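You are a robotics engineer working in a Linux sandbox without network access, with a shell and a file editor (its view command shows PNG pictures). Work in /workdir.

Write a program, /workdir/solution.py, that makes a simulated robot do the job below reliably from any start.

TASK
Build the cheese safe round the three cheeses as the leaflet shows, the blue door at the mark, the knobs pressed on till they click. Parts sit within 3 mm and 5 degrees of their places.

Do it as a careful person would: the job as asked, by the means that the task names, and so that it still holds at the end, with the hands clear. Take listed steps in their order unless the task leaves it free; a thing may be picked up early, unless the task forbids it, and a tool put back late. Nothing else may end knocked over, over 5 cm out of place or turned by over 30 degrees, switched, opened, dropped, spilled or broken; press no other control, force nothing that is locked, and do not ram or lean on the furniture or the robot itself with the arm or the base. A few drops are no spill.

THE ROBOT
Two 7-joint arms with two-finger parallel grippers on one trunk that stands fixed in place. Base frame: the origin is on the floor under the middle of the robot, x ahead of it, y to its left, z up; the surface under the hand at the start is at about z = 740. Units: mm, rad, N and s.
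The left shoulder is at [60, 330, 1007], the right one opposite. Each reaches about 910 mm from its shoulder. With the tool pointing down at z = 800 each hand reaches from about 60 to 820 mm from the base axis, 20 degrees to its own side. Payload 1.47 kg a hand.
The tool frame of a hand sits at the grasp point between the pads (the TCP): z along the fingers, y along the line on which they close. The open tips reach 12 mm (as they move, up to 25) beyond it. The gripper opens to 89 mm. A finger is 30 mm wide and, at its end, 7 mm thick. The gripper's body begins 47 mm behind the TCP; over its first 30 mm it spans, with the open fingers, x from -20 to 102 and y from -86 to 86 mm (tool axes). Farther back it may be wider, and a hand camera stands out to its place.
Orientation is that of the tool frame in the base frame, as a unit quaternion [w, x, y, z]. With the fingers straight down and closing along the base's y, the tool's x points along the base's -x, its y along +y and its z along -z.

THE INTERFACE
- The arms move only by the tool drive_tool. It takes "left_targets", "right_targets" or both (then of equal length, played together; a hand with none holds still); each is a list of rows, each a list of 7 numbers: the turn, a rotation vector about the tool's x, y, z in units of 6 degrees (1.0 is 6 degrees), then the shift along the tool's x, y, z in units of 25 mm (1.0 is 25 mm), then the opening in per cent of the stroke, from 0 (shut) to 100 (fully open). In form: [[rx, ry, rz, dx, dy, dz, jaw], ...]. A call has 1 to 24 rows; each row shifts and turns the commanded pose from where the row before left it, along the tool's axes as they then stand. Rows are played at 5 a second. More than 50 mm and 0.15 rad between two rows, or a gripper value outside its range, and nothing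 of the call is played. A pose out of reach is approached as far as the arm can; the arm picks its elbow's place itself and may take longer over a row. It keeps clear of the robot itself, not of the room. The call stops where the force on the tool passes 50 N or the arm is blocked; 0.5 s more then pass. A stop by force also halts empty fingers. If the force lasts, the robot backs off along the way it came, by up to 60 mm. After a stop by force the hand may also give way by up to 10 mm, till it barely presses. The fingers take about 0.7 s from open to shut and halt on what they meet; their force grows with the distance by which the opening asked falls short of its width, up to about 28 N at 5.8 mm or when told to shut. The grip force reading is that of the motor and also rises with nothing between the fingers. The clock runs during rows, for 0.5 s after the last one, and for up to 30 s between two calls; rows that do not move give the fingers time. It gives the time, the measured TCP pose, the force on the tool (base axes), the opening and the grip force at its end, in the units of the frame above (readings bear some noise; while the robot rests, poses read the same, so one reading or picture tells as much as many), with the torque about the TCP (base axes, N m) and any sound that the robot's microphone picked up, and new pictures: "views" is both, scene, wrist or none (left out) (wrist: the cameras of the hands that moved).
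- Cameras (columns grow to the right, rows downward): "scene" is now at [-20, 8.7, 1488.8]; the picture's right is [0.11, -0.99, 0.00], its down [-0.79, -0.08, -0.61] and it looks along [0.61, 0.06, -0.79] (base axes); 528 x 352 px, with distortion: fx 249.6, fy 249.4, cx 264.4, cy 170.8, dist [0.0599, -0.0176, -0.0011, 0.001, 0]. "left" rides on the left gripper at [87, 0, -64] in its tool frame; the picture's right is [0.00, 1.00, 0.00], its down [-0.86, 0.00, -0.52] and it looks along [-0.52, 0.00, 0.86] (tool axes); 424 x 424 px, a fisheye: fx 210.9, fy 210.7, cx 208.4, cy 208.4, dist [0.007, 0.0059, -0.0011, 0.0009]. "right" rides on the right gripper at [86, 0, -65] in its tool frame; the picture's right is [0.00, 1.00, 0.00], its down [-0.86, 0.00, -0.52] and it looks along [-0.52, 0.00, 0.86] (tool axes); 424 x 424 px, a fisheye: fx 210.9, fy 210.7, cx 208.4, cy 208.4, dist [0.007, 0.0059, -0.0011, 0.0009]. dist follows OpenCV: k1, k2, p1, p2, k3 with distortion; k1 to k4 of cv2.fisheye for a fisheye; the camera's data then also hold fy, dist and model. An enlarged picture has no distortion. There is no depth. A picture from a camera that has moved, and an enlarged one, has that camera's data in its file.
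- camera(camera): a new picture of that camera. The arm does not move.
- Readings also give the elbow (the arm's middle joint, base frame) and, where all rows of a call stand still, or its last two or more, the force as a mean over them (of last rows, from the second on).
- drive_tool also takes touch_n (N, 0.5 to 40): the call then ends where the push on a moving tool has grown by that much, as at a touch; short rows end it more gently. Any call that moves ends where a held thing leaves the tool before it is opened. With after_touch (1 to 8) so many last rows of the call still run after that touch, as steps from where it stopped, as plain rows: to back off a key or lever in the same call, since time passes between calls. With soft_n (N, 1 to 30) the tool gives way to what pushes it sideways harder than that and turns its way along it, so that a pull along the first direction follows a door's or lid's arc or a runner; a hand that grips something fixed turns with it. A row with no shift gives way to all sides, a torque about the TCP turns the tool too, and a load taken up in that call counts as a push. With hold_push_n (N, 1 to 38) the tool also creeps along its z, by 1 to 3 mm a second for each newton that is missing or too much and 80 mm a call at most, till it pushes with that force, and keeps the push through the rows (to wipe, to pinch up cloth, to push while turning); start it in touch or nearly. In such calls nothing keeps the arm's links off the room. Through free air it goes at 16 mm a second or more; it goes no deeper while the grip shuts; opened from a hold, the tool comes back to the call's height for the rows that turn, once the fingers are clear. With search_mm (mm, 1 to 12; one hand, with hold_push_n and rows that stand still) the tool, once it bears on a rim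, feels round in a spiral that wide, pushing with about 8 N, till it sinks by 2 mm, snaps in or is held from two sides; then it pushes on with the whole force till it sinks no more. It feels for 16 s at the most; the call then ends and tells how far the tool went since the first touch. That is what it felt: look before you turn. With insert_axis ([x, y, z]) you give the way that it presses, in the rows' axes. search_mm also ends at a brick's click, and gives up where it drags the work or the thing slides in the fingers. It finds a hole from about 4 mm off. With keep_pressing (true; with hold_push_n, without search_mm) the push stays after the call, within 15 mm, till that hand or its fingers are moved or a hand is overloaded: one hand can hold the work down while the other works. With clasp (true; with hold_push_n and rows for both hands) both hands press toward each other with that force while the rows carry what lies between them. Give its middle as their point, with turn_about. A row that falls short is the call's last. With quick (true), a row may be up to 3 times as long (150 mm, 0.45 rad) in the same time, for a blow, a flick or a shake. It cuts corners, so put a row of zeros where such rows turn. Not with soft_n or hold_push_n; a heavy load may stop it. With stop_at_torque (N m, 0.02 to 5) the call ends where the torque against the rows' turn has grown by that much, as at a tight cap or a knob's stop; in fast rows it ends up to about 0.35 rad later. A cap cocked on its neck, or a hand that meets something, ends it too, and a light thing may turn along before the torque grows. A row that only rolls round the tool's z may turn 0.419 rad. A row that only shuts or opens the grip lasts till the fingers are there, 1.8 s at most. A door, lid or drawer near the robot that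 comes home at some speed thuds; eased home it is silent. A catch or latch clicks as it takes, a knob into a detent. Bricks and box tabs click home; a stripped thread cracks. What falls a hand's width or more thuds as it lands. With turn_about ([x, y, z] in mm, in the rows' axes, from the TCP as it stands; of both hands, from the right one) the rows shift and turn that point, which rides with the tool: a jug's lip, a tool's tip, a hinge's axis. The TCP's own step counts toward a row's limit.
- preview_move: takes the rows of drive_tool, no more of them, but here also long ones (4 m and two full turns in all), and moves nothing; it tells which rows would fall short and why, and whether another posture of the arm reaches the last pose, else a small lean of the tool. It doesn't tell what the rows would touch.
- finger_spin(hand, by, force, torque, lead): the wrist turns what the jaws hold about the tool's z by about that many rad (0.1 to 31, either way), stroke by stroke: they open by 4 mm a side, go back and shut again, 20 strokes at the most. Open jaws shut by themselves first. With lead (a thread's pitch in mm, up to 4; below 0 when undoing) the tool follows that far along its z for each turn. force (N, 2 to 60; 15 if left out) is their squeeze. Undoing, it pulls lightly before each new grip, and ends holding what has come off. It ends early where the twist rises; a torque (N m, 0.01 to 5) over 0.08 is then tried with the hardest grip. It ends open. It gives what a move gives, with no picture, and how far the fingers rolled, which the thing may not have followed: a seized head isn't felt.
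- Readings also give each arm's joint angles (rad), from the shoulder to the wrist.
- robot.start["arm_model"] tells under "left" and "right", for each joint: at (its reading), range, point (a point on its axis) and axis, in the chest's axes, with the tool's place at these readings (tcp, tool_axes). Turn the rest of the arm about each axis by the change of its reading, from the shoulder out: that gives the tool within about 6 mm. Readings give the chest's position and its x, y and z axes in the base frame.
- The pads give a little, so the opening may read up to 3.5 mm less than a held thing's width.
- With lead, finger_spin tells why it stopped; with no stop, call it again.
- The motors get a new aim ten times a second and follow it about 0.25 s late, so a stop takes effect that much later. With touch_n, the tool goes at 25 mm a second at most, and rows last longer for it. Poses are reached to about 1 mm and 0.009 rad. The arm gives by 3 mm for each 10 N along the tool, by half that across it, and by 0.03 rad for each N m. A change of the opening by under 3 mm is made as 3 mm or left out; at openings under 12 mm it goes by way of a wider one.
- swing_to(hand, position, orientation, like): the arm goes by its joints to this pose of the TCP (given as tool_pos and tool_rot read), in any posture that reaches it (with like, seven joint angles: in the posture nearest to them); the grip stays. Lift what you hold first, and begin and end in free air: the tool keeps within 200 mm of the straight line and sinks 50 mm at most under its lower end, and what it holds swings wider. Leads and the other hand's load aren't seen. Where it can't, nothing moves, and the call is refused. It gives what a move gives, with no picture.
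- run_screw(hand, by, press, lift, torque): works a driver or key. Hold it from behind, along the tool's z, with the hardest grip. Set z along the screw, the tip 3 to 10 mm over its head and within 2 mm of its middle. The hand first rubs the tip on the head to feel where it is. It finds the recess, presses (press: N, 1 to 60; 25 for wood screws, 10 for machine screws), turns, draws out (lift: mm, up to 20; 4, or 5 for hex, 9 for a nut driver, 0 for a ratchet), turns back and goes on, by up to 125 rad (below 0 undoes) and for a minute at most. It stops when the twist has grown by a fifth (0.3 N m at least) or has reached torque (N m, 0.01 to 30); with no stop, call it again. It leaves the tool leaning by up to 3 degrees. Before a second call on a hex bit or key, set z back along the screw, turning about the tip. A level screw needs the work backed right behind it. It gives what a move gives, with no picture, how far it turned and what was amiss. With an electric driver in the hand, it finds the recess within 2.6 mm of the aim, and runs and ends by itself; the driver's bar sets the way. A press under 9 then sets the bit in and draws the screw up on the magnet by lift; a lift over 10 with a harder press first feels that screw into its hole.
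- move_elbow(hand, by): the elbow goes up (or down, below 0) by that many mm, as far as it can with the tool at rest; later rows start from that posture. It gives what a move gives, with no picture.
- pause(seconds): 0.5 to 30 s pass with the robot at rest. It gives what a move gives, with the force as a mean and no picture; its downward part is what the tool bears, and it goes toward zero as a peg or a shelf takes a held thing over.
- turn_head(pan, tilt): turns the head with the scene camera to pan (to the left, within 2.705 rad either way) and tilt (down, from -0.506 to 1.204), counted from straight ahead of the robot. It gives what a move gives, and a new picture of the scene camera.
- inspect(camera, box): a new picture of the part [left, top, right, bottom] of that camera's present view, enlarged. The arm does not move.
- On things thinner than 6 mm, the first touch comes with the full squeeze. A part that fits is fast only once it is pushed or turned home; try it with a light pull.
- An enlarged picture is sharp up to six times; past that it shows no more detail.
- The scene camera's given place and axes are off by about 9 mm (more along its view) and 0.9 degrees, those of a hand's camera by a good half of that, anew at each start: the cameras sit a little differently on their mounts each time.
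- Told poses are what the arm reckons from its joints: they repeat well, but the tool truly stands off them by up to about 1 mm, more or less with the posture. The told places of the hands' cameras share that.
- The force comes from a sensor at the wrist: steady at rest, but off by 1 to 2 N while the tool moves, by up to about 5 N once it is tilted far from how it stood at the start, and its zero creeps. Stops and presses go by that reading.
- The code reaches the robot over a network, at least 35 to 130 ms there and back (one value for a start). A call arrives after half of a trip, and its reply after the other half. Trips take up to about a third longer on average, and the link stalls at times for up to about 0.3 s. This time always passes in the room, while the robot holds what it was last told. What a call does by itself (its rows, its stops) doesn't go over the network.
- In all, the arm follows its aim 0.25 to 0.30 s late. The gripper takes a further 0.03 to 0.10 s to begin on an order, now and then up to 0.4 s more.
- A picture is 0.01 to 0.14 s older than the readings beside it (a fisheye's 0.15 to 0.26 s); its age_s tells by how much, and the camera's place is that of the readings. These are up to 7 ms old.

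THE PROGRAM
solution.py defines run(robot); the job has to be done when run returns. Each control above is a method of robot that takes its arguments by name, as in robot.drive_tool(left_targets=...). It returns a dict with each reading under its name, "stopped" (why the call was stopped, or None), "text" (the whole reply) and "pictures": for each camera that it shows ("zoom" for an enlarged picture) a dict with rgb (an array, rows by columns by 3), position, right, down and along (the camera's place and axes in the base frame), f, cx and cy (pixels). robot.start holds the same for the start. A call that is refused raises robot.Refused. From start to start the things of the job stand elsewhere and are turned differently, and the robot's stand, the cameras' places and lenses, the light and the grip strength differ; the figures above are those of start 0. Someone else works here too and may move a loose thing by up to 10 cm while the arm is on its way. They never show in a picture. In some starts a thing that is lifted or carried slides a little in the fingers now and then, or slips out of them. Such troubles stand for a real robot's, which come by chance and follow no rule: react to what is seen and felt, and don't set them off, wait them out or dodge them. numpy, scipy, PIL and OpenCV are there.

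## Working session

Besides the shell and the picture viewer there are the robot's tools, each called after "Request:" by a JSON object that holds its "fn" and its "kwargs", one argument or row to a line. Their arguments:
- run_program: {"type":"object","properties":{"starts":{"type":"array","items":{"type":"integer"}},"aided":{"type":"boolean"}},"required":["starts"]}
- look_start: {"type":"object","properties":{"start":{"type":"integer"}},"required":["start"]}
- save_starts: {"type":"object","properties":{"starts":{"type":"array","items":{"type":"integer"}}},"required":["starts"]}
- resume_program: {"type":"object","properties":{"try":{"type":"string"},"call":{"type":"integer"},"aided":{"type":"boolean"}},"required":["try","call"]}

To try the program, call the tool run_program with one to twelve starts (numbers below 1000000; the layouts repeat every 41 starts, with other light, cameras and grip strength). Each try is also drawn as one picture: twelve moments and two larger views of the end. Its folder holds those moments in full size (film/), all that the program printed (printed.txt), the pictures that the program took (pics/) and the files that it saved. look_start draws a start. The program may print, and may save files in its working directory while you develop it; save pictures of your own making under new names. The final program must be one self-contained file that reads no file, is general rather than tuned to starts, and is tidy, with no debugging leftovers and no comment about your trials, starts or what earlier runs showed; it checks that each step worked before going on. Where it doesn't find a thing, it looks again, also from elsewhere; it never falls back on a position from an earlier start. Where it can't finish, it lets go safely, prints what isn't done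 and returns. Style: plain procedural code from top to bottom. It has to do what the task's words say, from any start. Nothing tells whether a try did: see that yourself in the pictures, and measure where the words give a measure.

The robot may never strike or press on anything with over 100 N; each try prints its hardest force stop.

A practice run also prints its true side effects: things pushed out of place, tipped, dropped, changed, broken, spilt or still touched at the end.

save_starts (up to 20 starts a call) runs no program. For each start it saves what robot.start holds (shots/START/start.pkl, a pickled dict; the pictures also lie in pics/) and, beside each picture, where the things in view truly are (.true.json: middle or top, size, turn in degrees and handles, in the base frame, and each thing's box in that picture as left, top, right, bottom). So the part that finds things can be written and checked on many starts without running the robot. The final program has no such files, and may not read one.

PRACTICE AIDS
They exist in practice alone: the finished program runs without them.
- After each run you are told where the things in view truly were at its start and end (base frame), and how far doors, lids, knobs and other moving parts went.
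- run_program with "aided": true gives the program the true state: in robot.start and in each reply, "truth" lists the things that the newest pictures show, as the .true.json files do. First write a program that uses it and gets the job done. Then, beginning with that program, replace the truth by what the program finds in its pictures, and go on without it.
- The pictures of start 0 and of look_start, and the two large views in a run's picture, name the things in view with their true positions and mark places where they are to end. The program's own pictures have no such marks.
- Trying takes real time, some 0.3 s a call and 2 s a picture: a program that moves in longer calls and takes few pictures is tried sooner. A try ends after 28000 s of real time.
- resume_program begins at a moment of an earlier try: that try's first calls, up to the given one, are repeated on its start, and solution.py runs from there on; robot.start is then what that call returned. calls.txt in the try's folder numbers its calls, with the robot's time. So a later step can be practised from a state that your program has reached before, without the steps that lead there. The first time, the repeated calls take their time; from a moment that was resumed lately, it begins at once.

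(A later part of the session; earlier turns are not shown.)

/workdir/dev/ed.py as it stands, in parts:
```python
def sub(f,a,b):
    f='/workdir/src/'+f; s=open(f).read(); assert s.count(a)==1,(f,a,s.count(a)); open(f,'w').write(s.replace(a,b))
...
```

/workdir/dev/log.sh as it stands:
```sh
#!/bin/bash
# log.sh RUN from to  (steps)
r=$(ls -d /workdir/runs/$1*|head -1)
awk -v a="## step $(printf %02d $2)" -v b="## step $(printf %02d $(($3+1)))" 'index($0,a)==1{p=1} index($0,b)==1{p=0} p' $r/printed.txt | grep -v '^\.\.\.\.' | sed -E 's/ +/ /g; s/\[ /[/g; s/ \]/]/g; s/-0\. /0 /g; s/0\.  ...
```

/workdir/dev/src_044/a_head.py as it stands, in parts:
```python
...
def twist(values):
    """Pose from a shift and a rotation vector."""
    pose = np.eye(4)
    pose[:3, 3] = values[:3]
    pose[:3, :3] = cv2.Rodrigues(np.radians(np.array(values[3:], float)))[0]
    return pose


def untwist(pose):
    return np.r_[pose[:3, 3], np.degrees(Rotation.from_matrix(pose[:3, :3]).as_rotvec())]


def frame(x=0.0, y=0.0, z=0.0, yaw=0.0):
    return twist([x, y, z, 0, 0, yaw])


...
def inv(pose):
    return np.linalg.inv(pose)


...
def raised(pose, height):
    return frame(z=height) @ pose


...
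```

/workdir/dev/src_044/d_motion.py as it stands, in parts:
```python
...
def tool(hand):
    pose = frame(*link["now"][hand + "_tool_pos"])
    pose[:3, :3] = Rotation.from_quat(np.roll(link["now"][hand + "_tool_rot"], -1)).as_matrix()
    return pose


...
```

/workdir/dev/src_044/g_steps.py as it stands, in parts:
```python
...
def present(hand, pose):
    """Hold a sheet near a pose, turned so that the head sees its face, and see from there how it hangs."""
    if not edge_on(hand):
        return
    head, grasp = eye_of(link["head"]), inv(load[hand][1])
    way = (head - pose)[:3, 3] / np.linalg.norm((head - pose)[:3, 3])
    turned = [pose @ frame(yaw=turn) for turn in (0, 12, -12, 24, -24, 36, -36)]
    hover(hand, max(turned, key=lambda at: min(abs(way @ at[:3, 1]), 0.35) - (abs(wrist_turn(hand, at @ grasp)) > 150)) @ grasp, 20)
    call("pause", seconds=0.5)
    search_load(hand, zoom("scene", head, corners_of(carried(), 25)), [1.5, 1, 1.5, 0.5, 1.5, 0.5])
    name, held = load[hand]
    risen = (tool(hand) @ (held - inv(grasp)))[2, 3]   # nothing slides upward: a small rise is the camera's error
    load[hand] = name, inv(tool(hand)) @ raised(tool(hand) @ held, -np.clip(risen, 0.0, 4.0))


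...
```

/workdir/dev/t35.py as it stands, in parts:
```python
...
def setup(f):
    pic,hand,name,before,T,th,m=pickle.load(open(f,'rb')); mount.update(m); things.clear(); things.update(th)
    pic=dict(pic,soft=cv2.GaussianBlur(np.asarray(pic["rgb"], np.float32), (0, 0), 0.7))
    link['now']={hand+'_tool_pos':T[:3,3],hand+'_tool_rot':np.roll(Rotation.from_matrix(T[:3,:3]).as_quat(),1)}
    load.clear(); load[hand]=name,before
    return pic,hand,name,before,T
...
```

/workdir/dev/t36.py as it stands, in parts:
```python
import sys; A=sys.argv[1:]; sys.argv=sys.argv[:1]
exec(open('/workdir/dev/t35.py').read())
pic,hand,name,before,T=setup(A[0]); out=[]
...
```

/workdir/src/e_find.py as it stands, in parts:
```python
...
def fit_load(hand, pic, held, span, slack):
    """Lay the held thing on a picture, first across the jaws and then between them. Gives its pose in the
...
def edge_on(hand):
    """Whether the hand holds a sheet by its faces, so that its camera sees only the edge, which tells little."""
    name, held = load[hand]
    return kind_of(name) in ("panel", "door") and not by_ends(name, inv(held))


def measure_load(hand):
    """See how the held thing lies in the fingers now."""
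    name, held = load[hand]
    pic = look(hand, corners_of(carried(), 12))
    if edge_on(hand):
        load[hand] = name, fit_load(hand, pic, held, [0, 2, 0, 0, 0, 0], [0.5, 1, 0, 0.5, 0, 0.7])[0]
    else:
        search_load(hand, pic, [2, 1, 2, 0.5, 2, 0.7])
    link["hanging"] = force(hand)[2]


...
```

```bash
cd /workdir; cat src/z_run.py; cat dev/build.sh; cat dev/hooks.py; cat dev/full.py; cat dev/inject.py; cat dev/x_inj.py
```

```text
# ---------------------------------------------------------------- the job

def search(pics):
    """Find all that is missing: in the head's pictures first, then from the hands, also behind the safe."""
    survey(pics)
    x, y = things["base"][:2, 3]
    for hand, side in (("right", -1), ("left", 1)):
        for view in ((x + 90, y + 60 * side), (430, 330 * side), (560, 150 * side), (480, -80 * side)):
            if missing():
                take_turn(hand)
                hover(hand, grip(*view, TABLE, heading(hand, grip(*view, TABLE))), 290)
                survey([look(hand)])
    if missing():
        refuted.clear()
        raise Trouble("the %s is not seen" % kind_of(missing()[0]))


def find_kit():
    """Find everything on the table, and learn from the base how the cameras sit."""
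    for hand in SHOULDER:
        swing(hand, park_pose(hand), plain_posture(hand, park_pose(hand)))
    things.clear()
    pics = overview()
    survey(pics)
    if "base" not in things:
        raise Trouble("the base is not seen")
    take_turn("right")
    register_head(pics)
    find_edge(pics)
    for name in loose(list(things)):
        if name != "base":
            forget(name)
    search(pics)
    for name in ("roof", *RACKED):
        refine(pics, name)


def place_base():
    """Slide the base to where both hands reach it well, with what is in its way set aside."""
    for _ in range(6):
        path = choose_site()
        for name in in_the_way(path):
            goal = free_place("right", name, things[name], path)
            set_down(pick_up([name], goal, ("right",)), goal)
        if len(path) > 1:
            slide_base(path)
        if apart(things["base"], path[-1]) < 12 and abs(wrap(yaw_of(things["base"]) - yaw_of(path[-1]))) < 6:
            return
    raise Trouble("the base does not slide to its place")


def install(names, put, place):
    """Take one of some like parts and put it into a place on the base."""
    goal = things["base"] @ place
    link["bound for"] = goal, "base"
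    waiting = [name for name in names if name in things and name not in fitted]
    misplaced = [name for name in waiting if seat.get(name) == "base" or name in fallen]
    hand = link["at work"]
    if hand in load:
        take_turn(hand)
    else:
        hand = pick_up(misplaced or waiting, goal, HANDS[kind_of(names[0])])
    name, _ = load[hand]
    put(hand, place)
    fitted.append(name)


def install_roof():
    if not load and "roof" in things and things["roof"][2, 3] < TABLE + 100:
        inspect_safe("right")
    install(["roof"], put_roof, PLACES["roof"][0])


def clear_hand():
    """Put away what is held, and take the hand out of the way."""
    hand = link["at work"]
    if hand in load:
        name, _ = load[hand]
        if kind_of(name) in ROUND:
            set_down(hand, free_place(hand, name, tool(hand), [things["base"]]))
        else:
            set_down(hand, *link["home", name])
    park(hand)


def look_again():
    """See from the head whether the large things are still in their places, and find what is missing."""
    clear_hand()
    pics = overview()
    for name in loose(["base", "roof", "post rack", "panel rack"]):
        shown = top_of_safe() if name == "base" else name
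        if name not in fallen and fit_large(pics[1:], shown)[1] < 0.6 and follow(pics, name):
            refine(pics, shown)
    search(pics)


def persist(step, *arguments):
    """Do a step. After a mishap, look afresh and try again; a thing still in the hand gets a second try first."""
    for attempt in range(9):
        try:
            if attempt and step is not find_kit and not (load and attempt % 2 and step is not place_base):
                look_again()
            return step(*arguments)
        except Trouble as trouble:
            reason = trouble
    raise reason


def far_first(kind):
    return sorted(PLACES[kind], key=lambda place: -apart(things["base"] @ place, frame(*SHOULDER["left"])))


def build():
    persist(find_kit)
    persist(place_base)
    for names, put in ((CHEESES, put_cheese), (POSTS, put_post), (PANELS, put_panel)):
        for place in far_first(kind_of(names[0])):
            persist(install, names, put, place)
    persist(install_roof)
    for place in far_first("knob"):
        persist(install, KNOBS, put_knob, place)
        persist(press, fitted[-1])
    persist(install, ["door"], put_door, PLACES["door"][0])


def abandon():
    """Leave what is held on a free part of the table, whichever way it hangs, and take the hand away."""
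    hand = link["at work"]
    if hand in load:
        name, held = load[hand]
        place = free_place(hand, name, tool(hand), [things["base"]])
        pose = frame(*(place - tool(hand) @ held)[:3, 3]) @ tool(hand)
        hover(hand, pose, 90)
        stand_on_table(hand, pose @ held, 90)
    park(hand)


def run(robot):
    wake(robot)
    try:
        build()
    except Trouble as trouble:
        left = [name for name in CHEESES + POSTS + PANELS + ["roof"] + KNOBS + ["door"] if name not in fitted]
        print("Stopped because %s. Not done: %s." % (trouble, ", ".join(left)))
    for finish in (clear_hand, abandon):
        try:
            return finish()
        except Trouble as trouble:
            print("The hand is not yet clear: %s." % trouble)


#!/bin/bash
# usage: build.sh            final program
#        build.sh dev        with logging
#        build.sh RUN STEP   with logging, resuming after that step of that run
#        build.sh file.py    with a test file
cd /workdir
if [ -z "$1" ]; then cat src/[a-z]_*.py > solution.py
elif [ -f "$1" ]; then cat src/[a-z]_*.py dev/hooks.py dev/full.py "$1" > solution.py
else cat src/[a-z]_*.py dev/hooks.py dev/full.py > solution.py
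  if [ -n "$2" ]; then r=$(basename $(ls -d runs/$1*|head -1)); echo "RESUME=('$r',$2)" >> solution.py; grep "== $(printf %02d $2):" runs/$r/printed.txt; fi
fi
python -m py_compile solution.py && (python -m pyflakes solution.py 2>/dev/null | grep -v redefinition; wc -l solution.py)
# ---- dev hooks
import pickle, time, traceback
from PIL import Image
np.set_printoptions(precision=2,suppress=True,linewidth=200)
DBG={'n':0,'calls':0,'save':True,'t0':time.time(),'verbose':True}
def draw(pic,items,k=1.5):
    im=cv2.resize(np.asarray(pic['rgb']),None,fx=k,fy=k,interpolation=cv2.INTER_CUBIC)
    for (kind,pose,edges,others),col in items:
        pts,_=outline(pic,kind,pose,EDGES.get(kind) if edges is None else edges,list(others))
        if len(pts):
            for u in project(pic,eye_of(pic),apply(pose,pts)): cv2.circle(im,tuple(np.rint(((u+.5)*k-.5)*16).astype(int).tolist()),12,col,-1,cv2.LINE_AA,4)
    return im
_fit=fit
def fit(pics,kind,pose,span,slack=None,edges=None,others=(),pivot=np.eye(4)):
    Q,sh=_fit(pics,kind,pose,span,slack,edges,others,pivot); DBG['n']+=1
    print(f"  [{DBG['calls']}] fit#{DBG['n']} {kind} d{untwist(inv(pose@pivot)@Q@pivot)} share {sh:.2f} at {Q[:3,3]} {yaw_of(Q):.1f}")
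    if DBG['save']:
        Image.fromarray(draw(pics[0],[((kind,Q,edges,others),(255,0,255))])).save(f"fit{DBG['n']:03d}.jpg",quality=88)
        slim=[{k:v for k,v in p.items() if k not in('soft','colours')} for p in pics]
        if len(pics)==1: pickle.dump((slim,kind,pose,span,slack,edges,others,pivot,dict(mount)),open(f"fit{DBG['n']:03d}.pkl",'wb'))
    return Q,sh
_call=call
def call(command,**a):
    DBG['calls']+=1
    r=_call(command,**a)
    snd=[l for l in r.get('text','').split('\n') if any(w in l.lower() for w in('sound','click','thud','heard','slid','slip','out of reach'))]
    if (r.get('stopped') and ('as much as was asked' not in r['stopped'] or a.get('touch_n') in (8.0,20.0,6.0))) or snd: print(f"  [{DBG['calls']}] {command} t={r.get('time_s')} stopped={str(r.get('stopped'))[:150]} {snd}")
    return r
def keep(label):
    st=dict(link={k:v for k,v in link.items() if k not in("robot","pans")},jaw=jaw,mount=mount,things=things,seat=seat,load=load,fitted=fitted,calls=DBG['calls'])
    pickle.dump(st,open(f'state_{label}.pkl','wb')); print(f"== {label}: call {DBG['calls']} t={link['now']['time_s']} real {time.time()-DBG['t0']:.0f} q {np.array(link['now'][link['at work']+'_joint angles'])[:3]}")
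def restore(robot,path):
    st=pickle.load(open(path,'rb'))
    for k in('link','jaw','mount','things','seat','load'): globals()[k].update(st[k])
    fitted[:]=st.get('fitted',[]); link.setdefault('bound for',(None,None)); link.setdefault("heard",""); link["pans"]=itertools.cycle((0.1,-0.1,0.0)); link['robot']=robot; DBG['calls']=st['calls']
def show():
    print(' | '.join(f"{n} {p[0,3]:.1f},{p[1,3]:.1f},{yaw_of(p):.1f}" for n,p in things.items()))
def trace(name,extra=lambda *a,**k:''):
    f=globals()[name]
    def g(*a,**k):
        r=f(*a,**k); h=a[0] if a and isinstance(a[0],str) and a[0] in SHOULDER else None
        s=f" pos {tool(h)[:3,3]} F {force(h)} w {opening(h)} g {link['now'][h+'_gripper_force']}" if h else ''
        print(f"  [{DBG['calls']}] {name} t={link['now']['time_s']} {[round(float(x),1) if not isinstance(x,str) else x for x in a if isinstance(x,(str,int,float))]} -> {round(r,2) if isinstance(r,float) else str(r)[:17] if isinstance(r,(str,bool,np.bool_)) else ''}{s} {extra(*a,**k)}")
        return r
    globals()[name]=g
for n in('set_jaw','lower'): trace(n)
trace('adjust',lambda c,*a:f"{mount[c]} {things['base'][:2,3]} {yaw_of(things['base']):.2f}")
trace('settle',lambda h,goal,point=(0,0,0),*a,**k:f"miss {(apply(goal,point)-apply(tool(h)@load[h][1],point))@goal[:3,:3]} rot {untwist(inv(goal)@tool(h)@load[h][1])[3:]}")
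trace('dip'); trace('press')
_mo=mouth_of
def mouth_of(g):
    m,h=_mo(g); print('  mouth',untwist(inv(g)@m),'half',round(h,2)); return m,h
MID={'cheese':18,'post':67.5,'panel':64,'door':83,'knob':10.5,'roof':17}
def tru(pose,kind):
    T=[t for t in link['now'].get('truth',[]) if t['name'].split('_')[0].split(' ')[0]==kind or kind in t['name'] and 'rack' not in t['name']]
    if not T: return ''
    m=(pose@frame(z=MID[kind]))[:3,3]; t=min(T,key=lambda t:np.linalg.norm(np.array(t['centre'])-m))
    return f"truth-belief {np.array(t['centre'])-m}"
_fl=fit_load
def fit_load(*a):
    global fit
    f,fit=fit,_fit
    try: r=_fl(*a)
    finally: fit=f
    DBG['merit']=r[1]; return r
def _note(what,hand,before,pic):
    name,held=load[hand]; DBG['n']+=1
    print(f"  [{DBG['calls']}] {what}#{DBG['n']} {name} slid {untwist(held@inv(before))} merit {DBG['merit']:.2f} {tru(tool(hand)@held,kind_of(name))}")
    k=kind_of(name); Image.fromarray(draw(pic,[((k,tool(hand)@held,HELD_EDGES.get(k),all_but()),(255,0,255))])).save(f"fit{DBG['n']:03d}.jpg",quality=88)
    pickle.dump(({k:v for k,v in pic.items() if k not in('soft','colours')},hand,name,before,tool(hand),dict(things),dict(mount)),open(f"held{DBG['n']:03d}.pkl",'wb'))
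_sl=search_load
def search_load(hand,pic,slack):
    b=load[hand][1]
    try: _sl(hand,pic,slack)
    finally: _note('head' if pic['camera']=='scene' else 'hand',hand,b,pic)
_lk=look
def look(*a):
    DBG['pic']=_lk(*a); return DBG['pic']
_ml=measure_load
def measure_load(hand):
    n,b=load[hand]; _ml(hand)
    if kind_of(n)=='panel': _note('edge',hand,b,DBG['pic'])
# ---- dev tail
_persist=persist
DBG['step']=0; DBG['skip']=0
def persist(step,*a):
    DBG['step']+=1
    if DBG['step']<=DBG['skip']: return
    label=f"{DBG['step']:02d}"
    what=step.__name__+(' '+kind_of(a[0][0]) if step.__name__=='install' else '')
    print('## step',label,what)
    r=_persist(step,*a); keep(label)
    if DBG['step']<=2: show()
    return r
_init=Trouble.__init__
def _tinit(self,*a):
    DBG.setdefault('tr',[]).append((DBG['calls'],a[0][:50])); _init(self,*a); fr=traceback.extract_stack()[:-1]
    print(f"!! [{DBG['calls']}] t={link['now']['time_s']} TROUBLE {a} in",' < '.join(f.name for f in fr[::-1][:6]))
Trouble.__init__=_tinit
_cg=choose_grasp
def choose_grasp(names,goal,hands):
    r=_cg(names,goal,hands)
    if goal is not None and r[1]: print(f"  [{DBG['calls']}] grasp cost {r[0]:.1f} {r[1]} {r[2]} at {things[r[2]][:3,3]} tilt {np.degrees(np.arccos(min(1,-r[3][2,2]))):.0f}")
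    return r
_cs=choose_site
def choose_site():
    p=_cs(); print('  site',p[-1][:2,3],'from',p[0][:2,3],'turn',round(wrap(yaw_of(p[-1])-yaw_of(p[0]))),'strain',site_strain(p[-1][None]),in_the_way(p)); return p
_fo=follow
def follow(pics,name):
    b=things[name][:2,3].copy(); r=_fo(pics,name); print(f"  [{DBG['calls']}] follow {name} {r} {b} -> {things[name][:2,3]}")
    if DBG['save']: pickle.dump([{k:v for k,v in p.items() if k not in('soft','colours')} for p in pics],open(f"follow{DBG['calls']:03d}.pkl",'wb'))
    return r
_ov=overview
def overview():
    pics=_ov(); pickle.dump([{k:v for k,v in p.items() if k not in('soft','colours')} for p in pics],open(f"survey{DBG['calls']:03d}.pkl",'wb')); return pics
_run=run
RESUME=None
def run(robot):
    global wake
    if RESUME:
        DBG['skip']=RESUME[1]; wake=lambda r: restore(r,f'/workdir/runs/{RESUME[0]}/state_{RESUME[1]:02d}.pkl')
    try: _run(robot)
    except Exception: traceback.print_exc(file=__import__('sys').stdout); print('!! CRASH')
    show(); print(('.'*999+'\n')*3+'== end',link['now']['time_s'],'real',round(time.time()-DBG['t0']),'fitted',len(fitted),'troubles',DBG.get('tr'))

# ---- drop injection (dev only)
PLAN=[]
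def layout():
    L=pickle.load(open('/workdir/dev/layouts.pkl','rb')); b=[t for t in link['robot'].start['truth'] if 'base' in t['name']][0]
    return min(L,key=lambda s:np.linalg.norm(L[s][0]['base'][:2,3]-b['centre'][:2])+abs(wrap(yaw_of(L[s][0]['base'])-b['yaw'])))
def truths(kind):
    r=_call2("turn_head",pan=0.0,tilt=0.85)
    return [(np.round(t['centre']).astype(int).tolist(),t['tilt']) for t in r.get('truth',[]) if kind in t['name'] and (kind!='cheese' or 'round' in t['name'])]
_call2=call
def call(command,**a):
    hand=link['at work']; key=hand+'_targets'
    if command=='drive_tool' and PLAN and hand in load and key in a and kind_of(load[hand][0])==PLAN[0][0]:
        kind,where,dist,height=PLAN[0]; names=[f.name for f in traceback.extract_stack()]
        if where in names and any(n.startswith('put_') for n in names):
            p=tool(hand); goal=link['bound for'][0]; rows=a[key]
            for i,r in enumerate(rows):
                p=p@twist(np.r_[np.array(r[3:6])*25,np.array(r[:3])*6]); q=p@load[hand][1]
                if apart(q,goal)<dist and q[2,3]>TABLE+height:
                    PLAN.pop(0); wide=(opening(hand)+9)/STROKE*100
                    a=dict(a); a.pop('touch_n',None); (i>15 and _call2(command,**{key:rows[:i]})); a[key]=rows[:i]*(i<=15)+[r[:6]+[wide]]+[[0]*6+[wide]]*2+[[0]*6+[r[6]]]*4
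                    print('@@ inject',kind,where,dist,height,'at',q[:3,3].round(),'goal',goal[:3,3].round(),'base',things['base'][:2,3].round())
                    DBG['dropped']=kind; break
    return _call2(command,**a)
_la=look_again
def look_again():
    k=DBG.pop('dropped',None)
    if k: clear_hand(); print('@@ truth',k,truths(k))
    _la(); print('@@ found',[(n,things[n][:3,3].round().tolist()) for n in sorted(fallen) if n in things])
_wake=wake
def wake(robot):
    _wake(robot); PLAN[:]=PLANS.get(layout(),[]); print('@@ layout',layout(),PLAN)
K=lambda w,d,h:('knob',w,d,h); R=lambda w,d,h=0:('roof',w,d,h); C=lambda w,d,h=0:('cheese',w,d,h)
PLANS={1:[R('travel',8),K('travel',400,150),K('travel',30,150)],
 2:[C('travel',10),R('travel',30),K('settle',9,0),K('travel',400,190)],
 3:[R('travel',55),K('travel',8,150),K('travel',60,150)],
 5:[C('travel',50),R('travel',90),K('travel',400,100),K('lower',9,0)],
 10:[R('travel',130),K('travel',45,150),K('travel',400,190)],
 16:[R('travel',190,150),K('travel',400,190),K('travel',20,150)],
 18:[C('travel',200),R('settle',8),K('travel',400,190),K('travel',8,150)],
 19:[K('travel',70,150),K('settle',9,0),K('travel',400,190)]}
```

```bash
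cd /workdir; cat dev/ed.py
cat > /tmp/e1.py <<'E'
import sys; sys.path.insert(0,'dev')
from ed import *
# --- sheets
sub('e_find','''def measure_load(hand):''','''def between_pads(held):
    """The pose of a sheet in the tool's axes, laid flat into the middle of the jaws."""
    pose = twist([0, 0, 0, *np.degrees(np.cross(held[:3, 1], [0, held[1, 1], 0]))]) @ held
    return frame(y=-pose[1, 3]) @ pose


def measure_load(hand):''')
sub('e_find','fit_load(hand, pic, held, [0, 2, 0, 0, 0, 0]','fit_load(hand, pic, between_pads(held), [0, 2, 0, 0, 0, 0]')
sub('g_steps','load[hand] = name, inv(tool(hand)) @ raised(tool(hand) @ held, -np.clip(risen, 0.0, 4.0))','load[hand] = name, between_pads(inv(tool(hand)) @ raised(tool(hand) @ held, -np.clip(risen, 0.0, 4.0)))')
E
python /tmp/e1.py; cat dev/t35.py; ls runs/044_start26/held*.pkl | head -30; W=220 dev/log.sh 044_start26 10 12 | grep -v "fit#" | head -40
```

```text
def sub(f,a,b):
    f='/workdir/src/'+f; s=open(f).read(); assert s.count(a)==1,(f,a,s.count(a)); open(f,'w').write(s.replace(a,b))
def func(f,name,new):
    import re
    f='/workdir/src/'+f; s=open(f).read(); m=re.search(r'^def %s\(.*?(?=^\S|\Z)'%name,s,re.S|re.M); assert m,(f,name)
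    rest=s[m.end():]
    open(f,'w').write(s[:m.start()]+(new.strip('\n')+'\n\n\n' if new else '')+rest)
exec(open('/workdir/dev/off.py').read())
def setup(f):
    pic,hand,name,before,T,th,m=pickle.load(open(f,'rb')); mount.update(m); things.clear(); things.update(th)
    pic=dict(pic,soft=cv2.GaussianBlur(np.asarray(pic["rgb"], np.float32), (0, 0), 0.7))
    link['now']={hand+'_tool_pos':T[:3,3],hand+'_tool_rot':np.roll(Rotation.from_matrix(T[:3,:3]).as_quat(),1)}
    load.clear(); load[hand]=name,before
    return pic,hand,name,before,T
if __name__=='__main__' and len(sys.argv)>1:
    pic,hand,name,before,T=setup(sys.argv[1]); print(untwist(before))
    for z in (0,12,24,30,36):
        h,m=fit_load(hand,pic,twist([0,0,z,0,0,0])@before,[6,0,7,0,5,0],[2,1,2,.5,2,.7]); print(z,untwist(h@inv(before)),round(m,2))
        h,m=fit_load(hand,pic,h,[6,0,7,0,5,0],[2,1,2,.5,2,.7]); print('   ',untwist(h@inv(before)),round(m,2))
runs/044_start26/held116.pkl
runs/044_start26/held121.pkl
runs/044_start26/held126.pkl
runs/044_start26/held170.pkl
runs/044_start26/held215.pkl
runs/044_start26/held244.pkl
runs/044_start26/held248.pkl
runs/044_start26/held254.pkl
runs/044_start26/held281.pkl
runs/044_start26/held282.pkl
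runs/044_start26/held304.pkl
runs/044_start26/held305.pkl
runs/044_start26/held306.pkl
runs/044_start26/held307.pkl
runs/044_start26/held308.pkl
runs/044_start26/held309.pkl
runs/044_start26/held310.pkl
runs/044_start26/held311.pkl
runs/044_start26/held333.pkl
runs/044_start26/held334.pkl
runs/044_start26/held335.pkl
runs/044_start26/held336.pkl
runs/044_start26/held337.pkl
runs/044_start26/held338.pkl
runs/044_start26/held339.pkl
runs/044_start26/held340.pkl
runs/044_start26/held341.pkl
runs/044_start26/held342.pkl
runs/044_start26/held343.pkl
runs/044_start26/held344.pkl
## step 10 install panel
 [263] grasp cost 4.3 left panel 1 at [645.04 448.75 746.] tilt 0
 [271] set_jaw t=488.9 ['left', 0.0] -> pos [644.5 448.1 868.2] F [1.2 -0.2 0.6] w 6.0 g 26.5 
 [275] head#281 panel 1 slid [-0.83 -2.84 0.54 0.41 -0.04 -0.24] merit 0.86 
 [278] edge#282 panel 1 slid [0.04 -2.71 0 -0.38 0 0.16] merit 0.65 
 mouth [-0.05 -0.27 130 0 0 -0.01] half 73.31
 [282] settle t=507.0 ['left'] -> pos [612.9 86.4 1031.8] F [0.7 0 -0.2] w 6.0 g 27.4 miss [0.5 0.02 0.17] rot [-0.13 0.08 0.15]
 [288] edge#304 panel 1 slid [0.1 0.37 0 -0.28 0 0.04] merit 0.72 
 [288] dip t=511.7 ['left', 10.0] -> False pos [612.9 86.3 1030.8] F [0.3 -0.3 0.] w 6.0 g 27.1 
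 [289] settle t=512.7 ['left'] -> pos [613.4 84.9 1031.6] F [0.3 -0.3 -0.6] w 6.0 g 27.0 miss [-0.39 0.06 0.42] rot [0.07 0.08 0.]
 [299] dip t=521.5 ['left', 10.0] -> True pos [613.3 85.2 1022.] F [0.3 0 -0.1] w 6.0 g 27.4 
 [300] settle t=522.4 ['left'] -> pos [613.9 88.2 1021.3] F [0.6 -0.2 -0.5] w 6.0 g 27.1 miss [0.35 -0.24 0.19] rot [-0.01 -0.01 0.01]
 [306] edge#305 panel 1 slid [0.06 -0.36 0 0.06 0 0.03] merit 0.63 
 [306] dip t=527.0 ['left', 10.0] -> False pos [614.2 88.3 1020.3] F [1. -0.1 -0.1] w 6.0 g 26.9 
 [307] settle t=528.1 ['left'] -> pos [613. 88.5 1021.5] F [0.2 -0.1 -0.3] w 6.0 g 27.1 miss [-0.46 0.05 0.14] rot [0.13 0.07 -0.02]
 [313] edge#306 panel 1 slid [0.31 0.19 0 -0.01 0 -0.] merit 0.69 
 [313] dip t=532.8 ['left', 10.0] -> False pos [612.9 89.4 1020.5] F [0.5 0.1 -0.2] w 6.0 g 26.3 
 [315] settle t=534.7 ['left'] -> pos [614.3 89.7 1021.1] F [0.5 -0.4 0.2] w 6.0 g 27.0 miss [-0.04 0.13 -0.15] rot [-0.36 -0.42 0.16]
 [322] edge#307 panel 1 slid [0.11 -0.06 0 0.13 0 -0.06] merit 0.68 
 [322] dip t=540.2 ['left', 10.0] -> False pos [614.2 89.7 1019.6] F [0.2 0.1 0.] w 6.0 g 27.2 
 [323] settle t=541.5 ['left'] -> pos [613.1 88.4 1021.5] F [0.3 -0.2 0.1] w 6.0 g 27.7 miss [-0.35 -0.24 0.22] rot [0.16 0.15 -0.12]
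 [330] edge#308 panel 1 slid [0.38 -0.07 0 -0.04 0 0.04] merit 0.67 
 [330] dip t=547.0 ['left', 10.0] -> False pos [613.4 89.1 1020.3] F [0.7 -0.3 0.] w 6.0 g 26.8 
 [338] settle t=554.3 ['left'] -> pos [613.6 89.2 1021.9] F [0.4 -0.1 0.3] w 6.0 g 27.0 miss [-0.04 0.28 -0.34] rot [0.2 0.07 -0.16]
 [345] edge#309 panel 1 slid [0.11 0.08 0 -0.01 0 -0.05] merit 0.59 
 [345] dip t=559.9 ['left', 10.0] -> False pos [613.7 89.3 1020.2] F [0.6 -0.4 0.2] w 6.0 g 27.0 
 [353] settle t=567.1 ['left'] -> pos [612.5 89.7 1020.7] F [0.6 -0.2 -0.5] w 6.0 g 26.4 miss [0.14 0.71 0.76] rot [-0.37 -0.02 0.23]
 [363] dip t=575.9 ['left', 10.0] -> True pos [612.8 89.9 1011.6] F [0.4 -0.1 0.] w 6.0 g 26.5 
 [365] lower t=583.1 ['left', 12.0] -> 30.57 pos [613. 79.3 923.3] F [1.5 -0.1 1.1] w 6.0 g 27.1 
!! [365] t=583.1 TROUBLE ('the panel does not go down its grooves',) in slide_home < put_panel < install < persist < persist < build
 [368] head#310 panel 1 slid [-1.48 1.53 3.5 0.53 0.11 -0.23] merit 0.94 
 [371] edge#311 panel 1 slid [0.09 -1.42 0 0.06 0 0.1] merit 0.45 
 mouth [-0.12 -0.34 130 0 0 -0.02] half 73.17
 [376] settle t=597.6 ['left'] -> pos [612.7 84.8 1035.6] F [0.9 0.4 -0.1] w 6.0 g 27.3 miss [-0.22 -0.31 -0.29] rot [-0.04 0.29 -0.02]
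 [386] edge#333 panel 1 slid [0.13 0.2 0 0.18 0 0.23] merit 0.62 
 [386] dip t=605.8 ['left', 10.0] -> False pos [612.3 85.2 1034.5] F [0.8 -0.2 -0.3] w 6.0 g 27.8 
 [388] settle t=607.8 ['left'] -> pos [613.6 86.3 1036.6] F [0.5 0.6 -0.2] w 6.0 g 26.8 miss [0.49 0.31 -0.7] rot [-0.43 -0.29 -0.3]
 [398] edge#334 panel 1 slid [-0.09 -0.03 0 0 0 0.23] merit 0.66 
 [398] dip t=616.0 ['left', 10.0] -> False pos [613.9 86.2 1035.5] F [0 0 -0.1] w 6.0 g 27.5 
 [404] settle t=621.5 ['left'] -> pos [611.6 83.9 1035.1] F [0.6 -0.4 0.] w 6.0 g 27.4 miss [-0.44 -0.25 0.21] rot [0.16 0.28 0.]Traceback (most recent call last):
  File "/tmp/e1.py", line 4, in <module>
    sub('e_find','''def measure_load(hand):''','''def between_pads(held):
    ~~~^^^^^^^^^^^^^^^^^^^^^^^^^^^^^^^^^^^^^^^^^^^^^^^^^^^^^^^^^^^^^^^^^^
        """The pose of a sheet in the tool's axes, laid flat into the middle of the jaws."""
        ^^^^^^^^^^^^^^^^^^^^^^^^^^^^^^^^^^^^^^^^^^^^^^^^^^^^^^^^^^^^^^^^^^^^^^^^^^^^^^^^^^^^
    ...<3 lines>...
    
    
    def measure_load(hand):''')
    ^^^^^^^^^^^^^^^^^^^^^^^^^^^
  File "/workdir/dev/ed.py", line 2, in sub
    f='/workdir/src/'+f; s=open(f).read(); assert s.count(a)==1,(f,a,s.count(a)); open(f,'w').write(s.replace(a,b))
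                           ~~~~^^^
FileNotFoundError: [Errno 2] No such file or directory: '/workdir/src/e_find'
```

```bash
cd /workdir; sed -i "s/sub('e_find'/sub('e_find.py'/; s/sub('g_steps'/sub('g_steps.py'/" /tmp/e1.py; python /tmp/e1.py; cat dev/off.py; cat > dev/t37.py <<'E'
import sys,glob; A=sys.argv[1:]; sys.argv=sys.argv[:1]
exec(open('/workdir/dev/t35.py').read())
for r in sorted(glob.glob('/workdir/runs/044_start*')):
    out=[]
    for f in sorted(glob.glob(r+'/held*.pkl')):
        pic,hand,name,before,T=setup(f)
        if pic['camera']=='scene' or not edge_on(hand): continue
        c=between_pads(before); h,m=fit_load(hand,pic,c,[0,2,0,0,0,0],[0.5,1,0,0.5,0,0.7]); d=untwist(h@inv(c))
        out.append('%.1f/%.1f/%.1f(%.2f)'%(d[1],d[3],d[5],m))
    print(r[-7:],' '.join(out[:9]))
E
python dev/t37.py
```

```text
# offline loader
import sys, pickle, json, time, glob
from PIL import Image
for f in sorted(glob.glob('/workdir/src/[a-y]_*.py')): exec(compile(open(f).read(),f,'exec'))
np.set_printoptions(precision=2,suppress=True,linewidth=200)
for c in('scene','left','right'): mount[c]=np.zeros(6)
def loadpic(path):
    d=json.load(open(path+'.json')); d['rgb']=np.array(Image.open(path+'.png').convert('RGB')); return d
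def truth(s): return json.load(open(f'/workdir/shots/{s}/pics/000_scene.true.json'))['things']
def draw(pic,items,k=2):
    im=cv2.resize(np.asarray(pic['rgb']),None,fx=k,fy=k,interpolation=cv2.INTER_CUBIC)
    for kind,pose,edges in items:
        pts,_=outline(pic,kind,pose,EDGES.get(kind) if edges is None else edges,[])
        if len(pts):
            for u in project(pic,eye_of(pic),apply(pose,pts)): cv2.circle(im,tuple(np.rint(((u+.5)*k-.5)*16).astype(int).tolist()),14,(255,0,255),-1,cv2.LINE_AA,4)
    return im
def save(ims,cols,name='/workdir/dev/m.png'):
    h=max(i.shape[0] for i in ims); w=max(i.shape[1] for i in ims); rows=(len(ims)+cols-1)//cols
    M=np.zeros((rows*h,cols*w,3),np.uint8)
    for k,i in enumerate(ims): M[(k//cols)*h:(k//cols)*h+i.shape[0],(k%cols)*w:(k%cols)*w+i.shape[1]]=i
    Image.fromarray(M).save(name)
def replay(path):
    slim,kind,pose,span,slack,edges,others,pivot,m=pickle.load(open(path,'rb')); mount.update(m)
    pics=[dict(p,soft=cv2.GaussianBlur(np.asarray(p["rgb"], np.float32), (0, 0), 0.7)) for p in slim]
    return pics,kind,pose,span,slack,edges,others,pivot
def misses(pic,kind,pose,edges=None,others=(),lit=False,reach=4):
    pts,ways=outline(pic,kind,pose,EDGES.get(kind) if edges is None else edges,list(others))
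    pts,pix,nor=edge_matches(pic,pose,pts,ways,reach,lit)
    s=np.linalg.norm(sensitivity(pic,pose,pts,nor)[:,:3],axis=1)
    return pts,((pix-project(pic,eye_of(pic),apply(pose,pts)))*nor).sum(1)/s
start20 -0.1/-0.1/-0.0(0.83) -0.2/0.0/-0.2(0.76) 0.3/-0.4/-0.2(0.84)
start21 0.5/0.1/-0.0(0.94) -1.0/0.0/0.1(0.96) -0.1/0.1/0.1(0.90)
start22 
start23 0.5/-0.1/-0.3(0.94) -0.6/-0.0/-0.2(0.88) 0.5/-0.2/-0.1(0.97)
start24 0.4/-0.2/-0.3(0.82) 0.6/0.0/-0.0(0.89) 0.4/-0.0/-0.2(0.94)
start25 0.9/-0.0/-0.1(0.67) -0.4/-0.2/-0.1(0.67) -0.4/-0.2/0.1(0.87)
start26 0.6/0.1/0.0(0.90) 1.0/0.0/0.3(0.77) 0.4/-0.1/-0.1(0.67) 0.6/-0.1/-0.1(0.62) 0.7/0.1/0.1(0.64) 0.4/0.0/-0.1(0.73) 0.8/0.1/0.2(0.68) 1.0/0.0/0.1(0.82) 1.3/0.2/-0.1(0.77)
start27 0.6/0.1/-0.0(0.72) 0.4/-0.0/0.0(0.79) -0.0/-0.1/-0.1(0.82)
start28 -0.4/0.1/-0.0(0.89) -0.7/0.2/-0.1(0.94) -0.7/0.0/-0.1(0.86)
start29 -0.1/0.1/0.0(0.82) 0.1/-0.1/0.1(0.67) 0.0/0.1/0.2(0.91)
start30 
start31 -0.8/-0.2/-0.1(0.78) -0.6/0.0/-0.1(0.95) -0.6/-0.1/-0.3(0.90)
```

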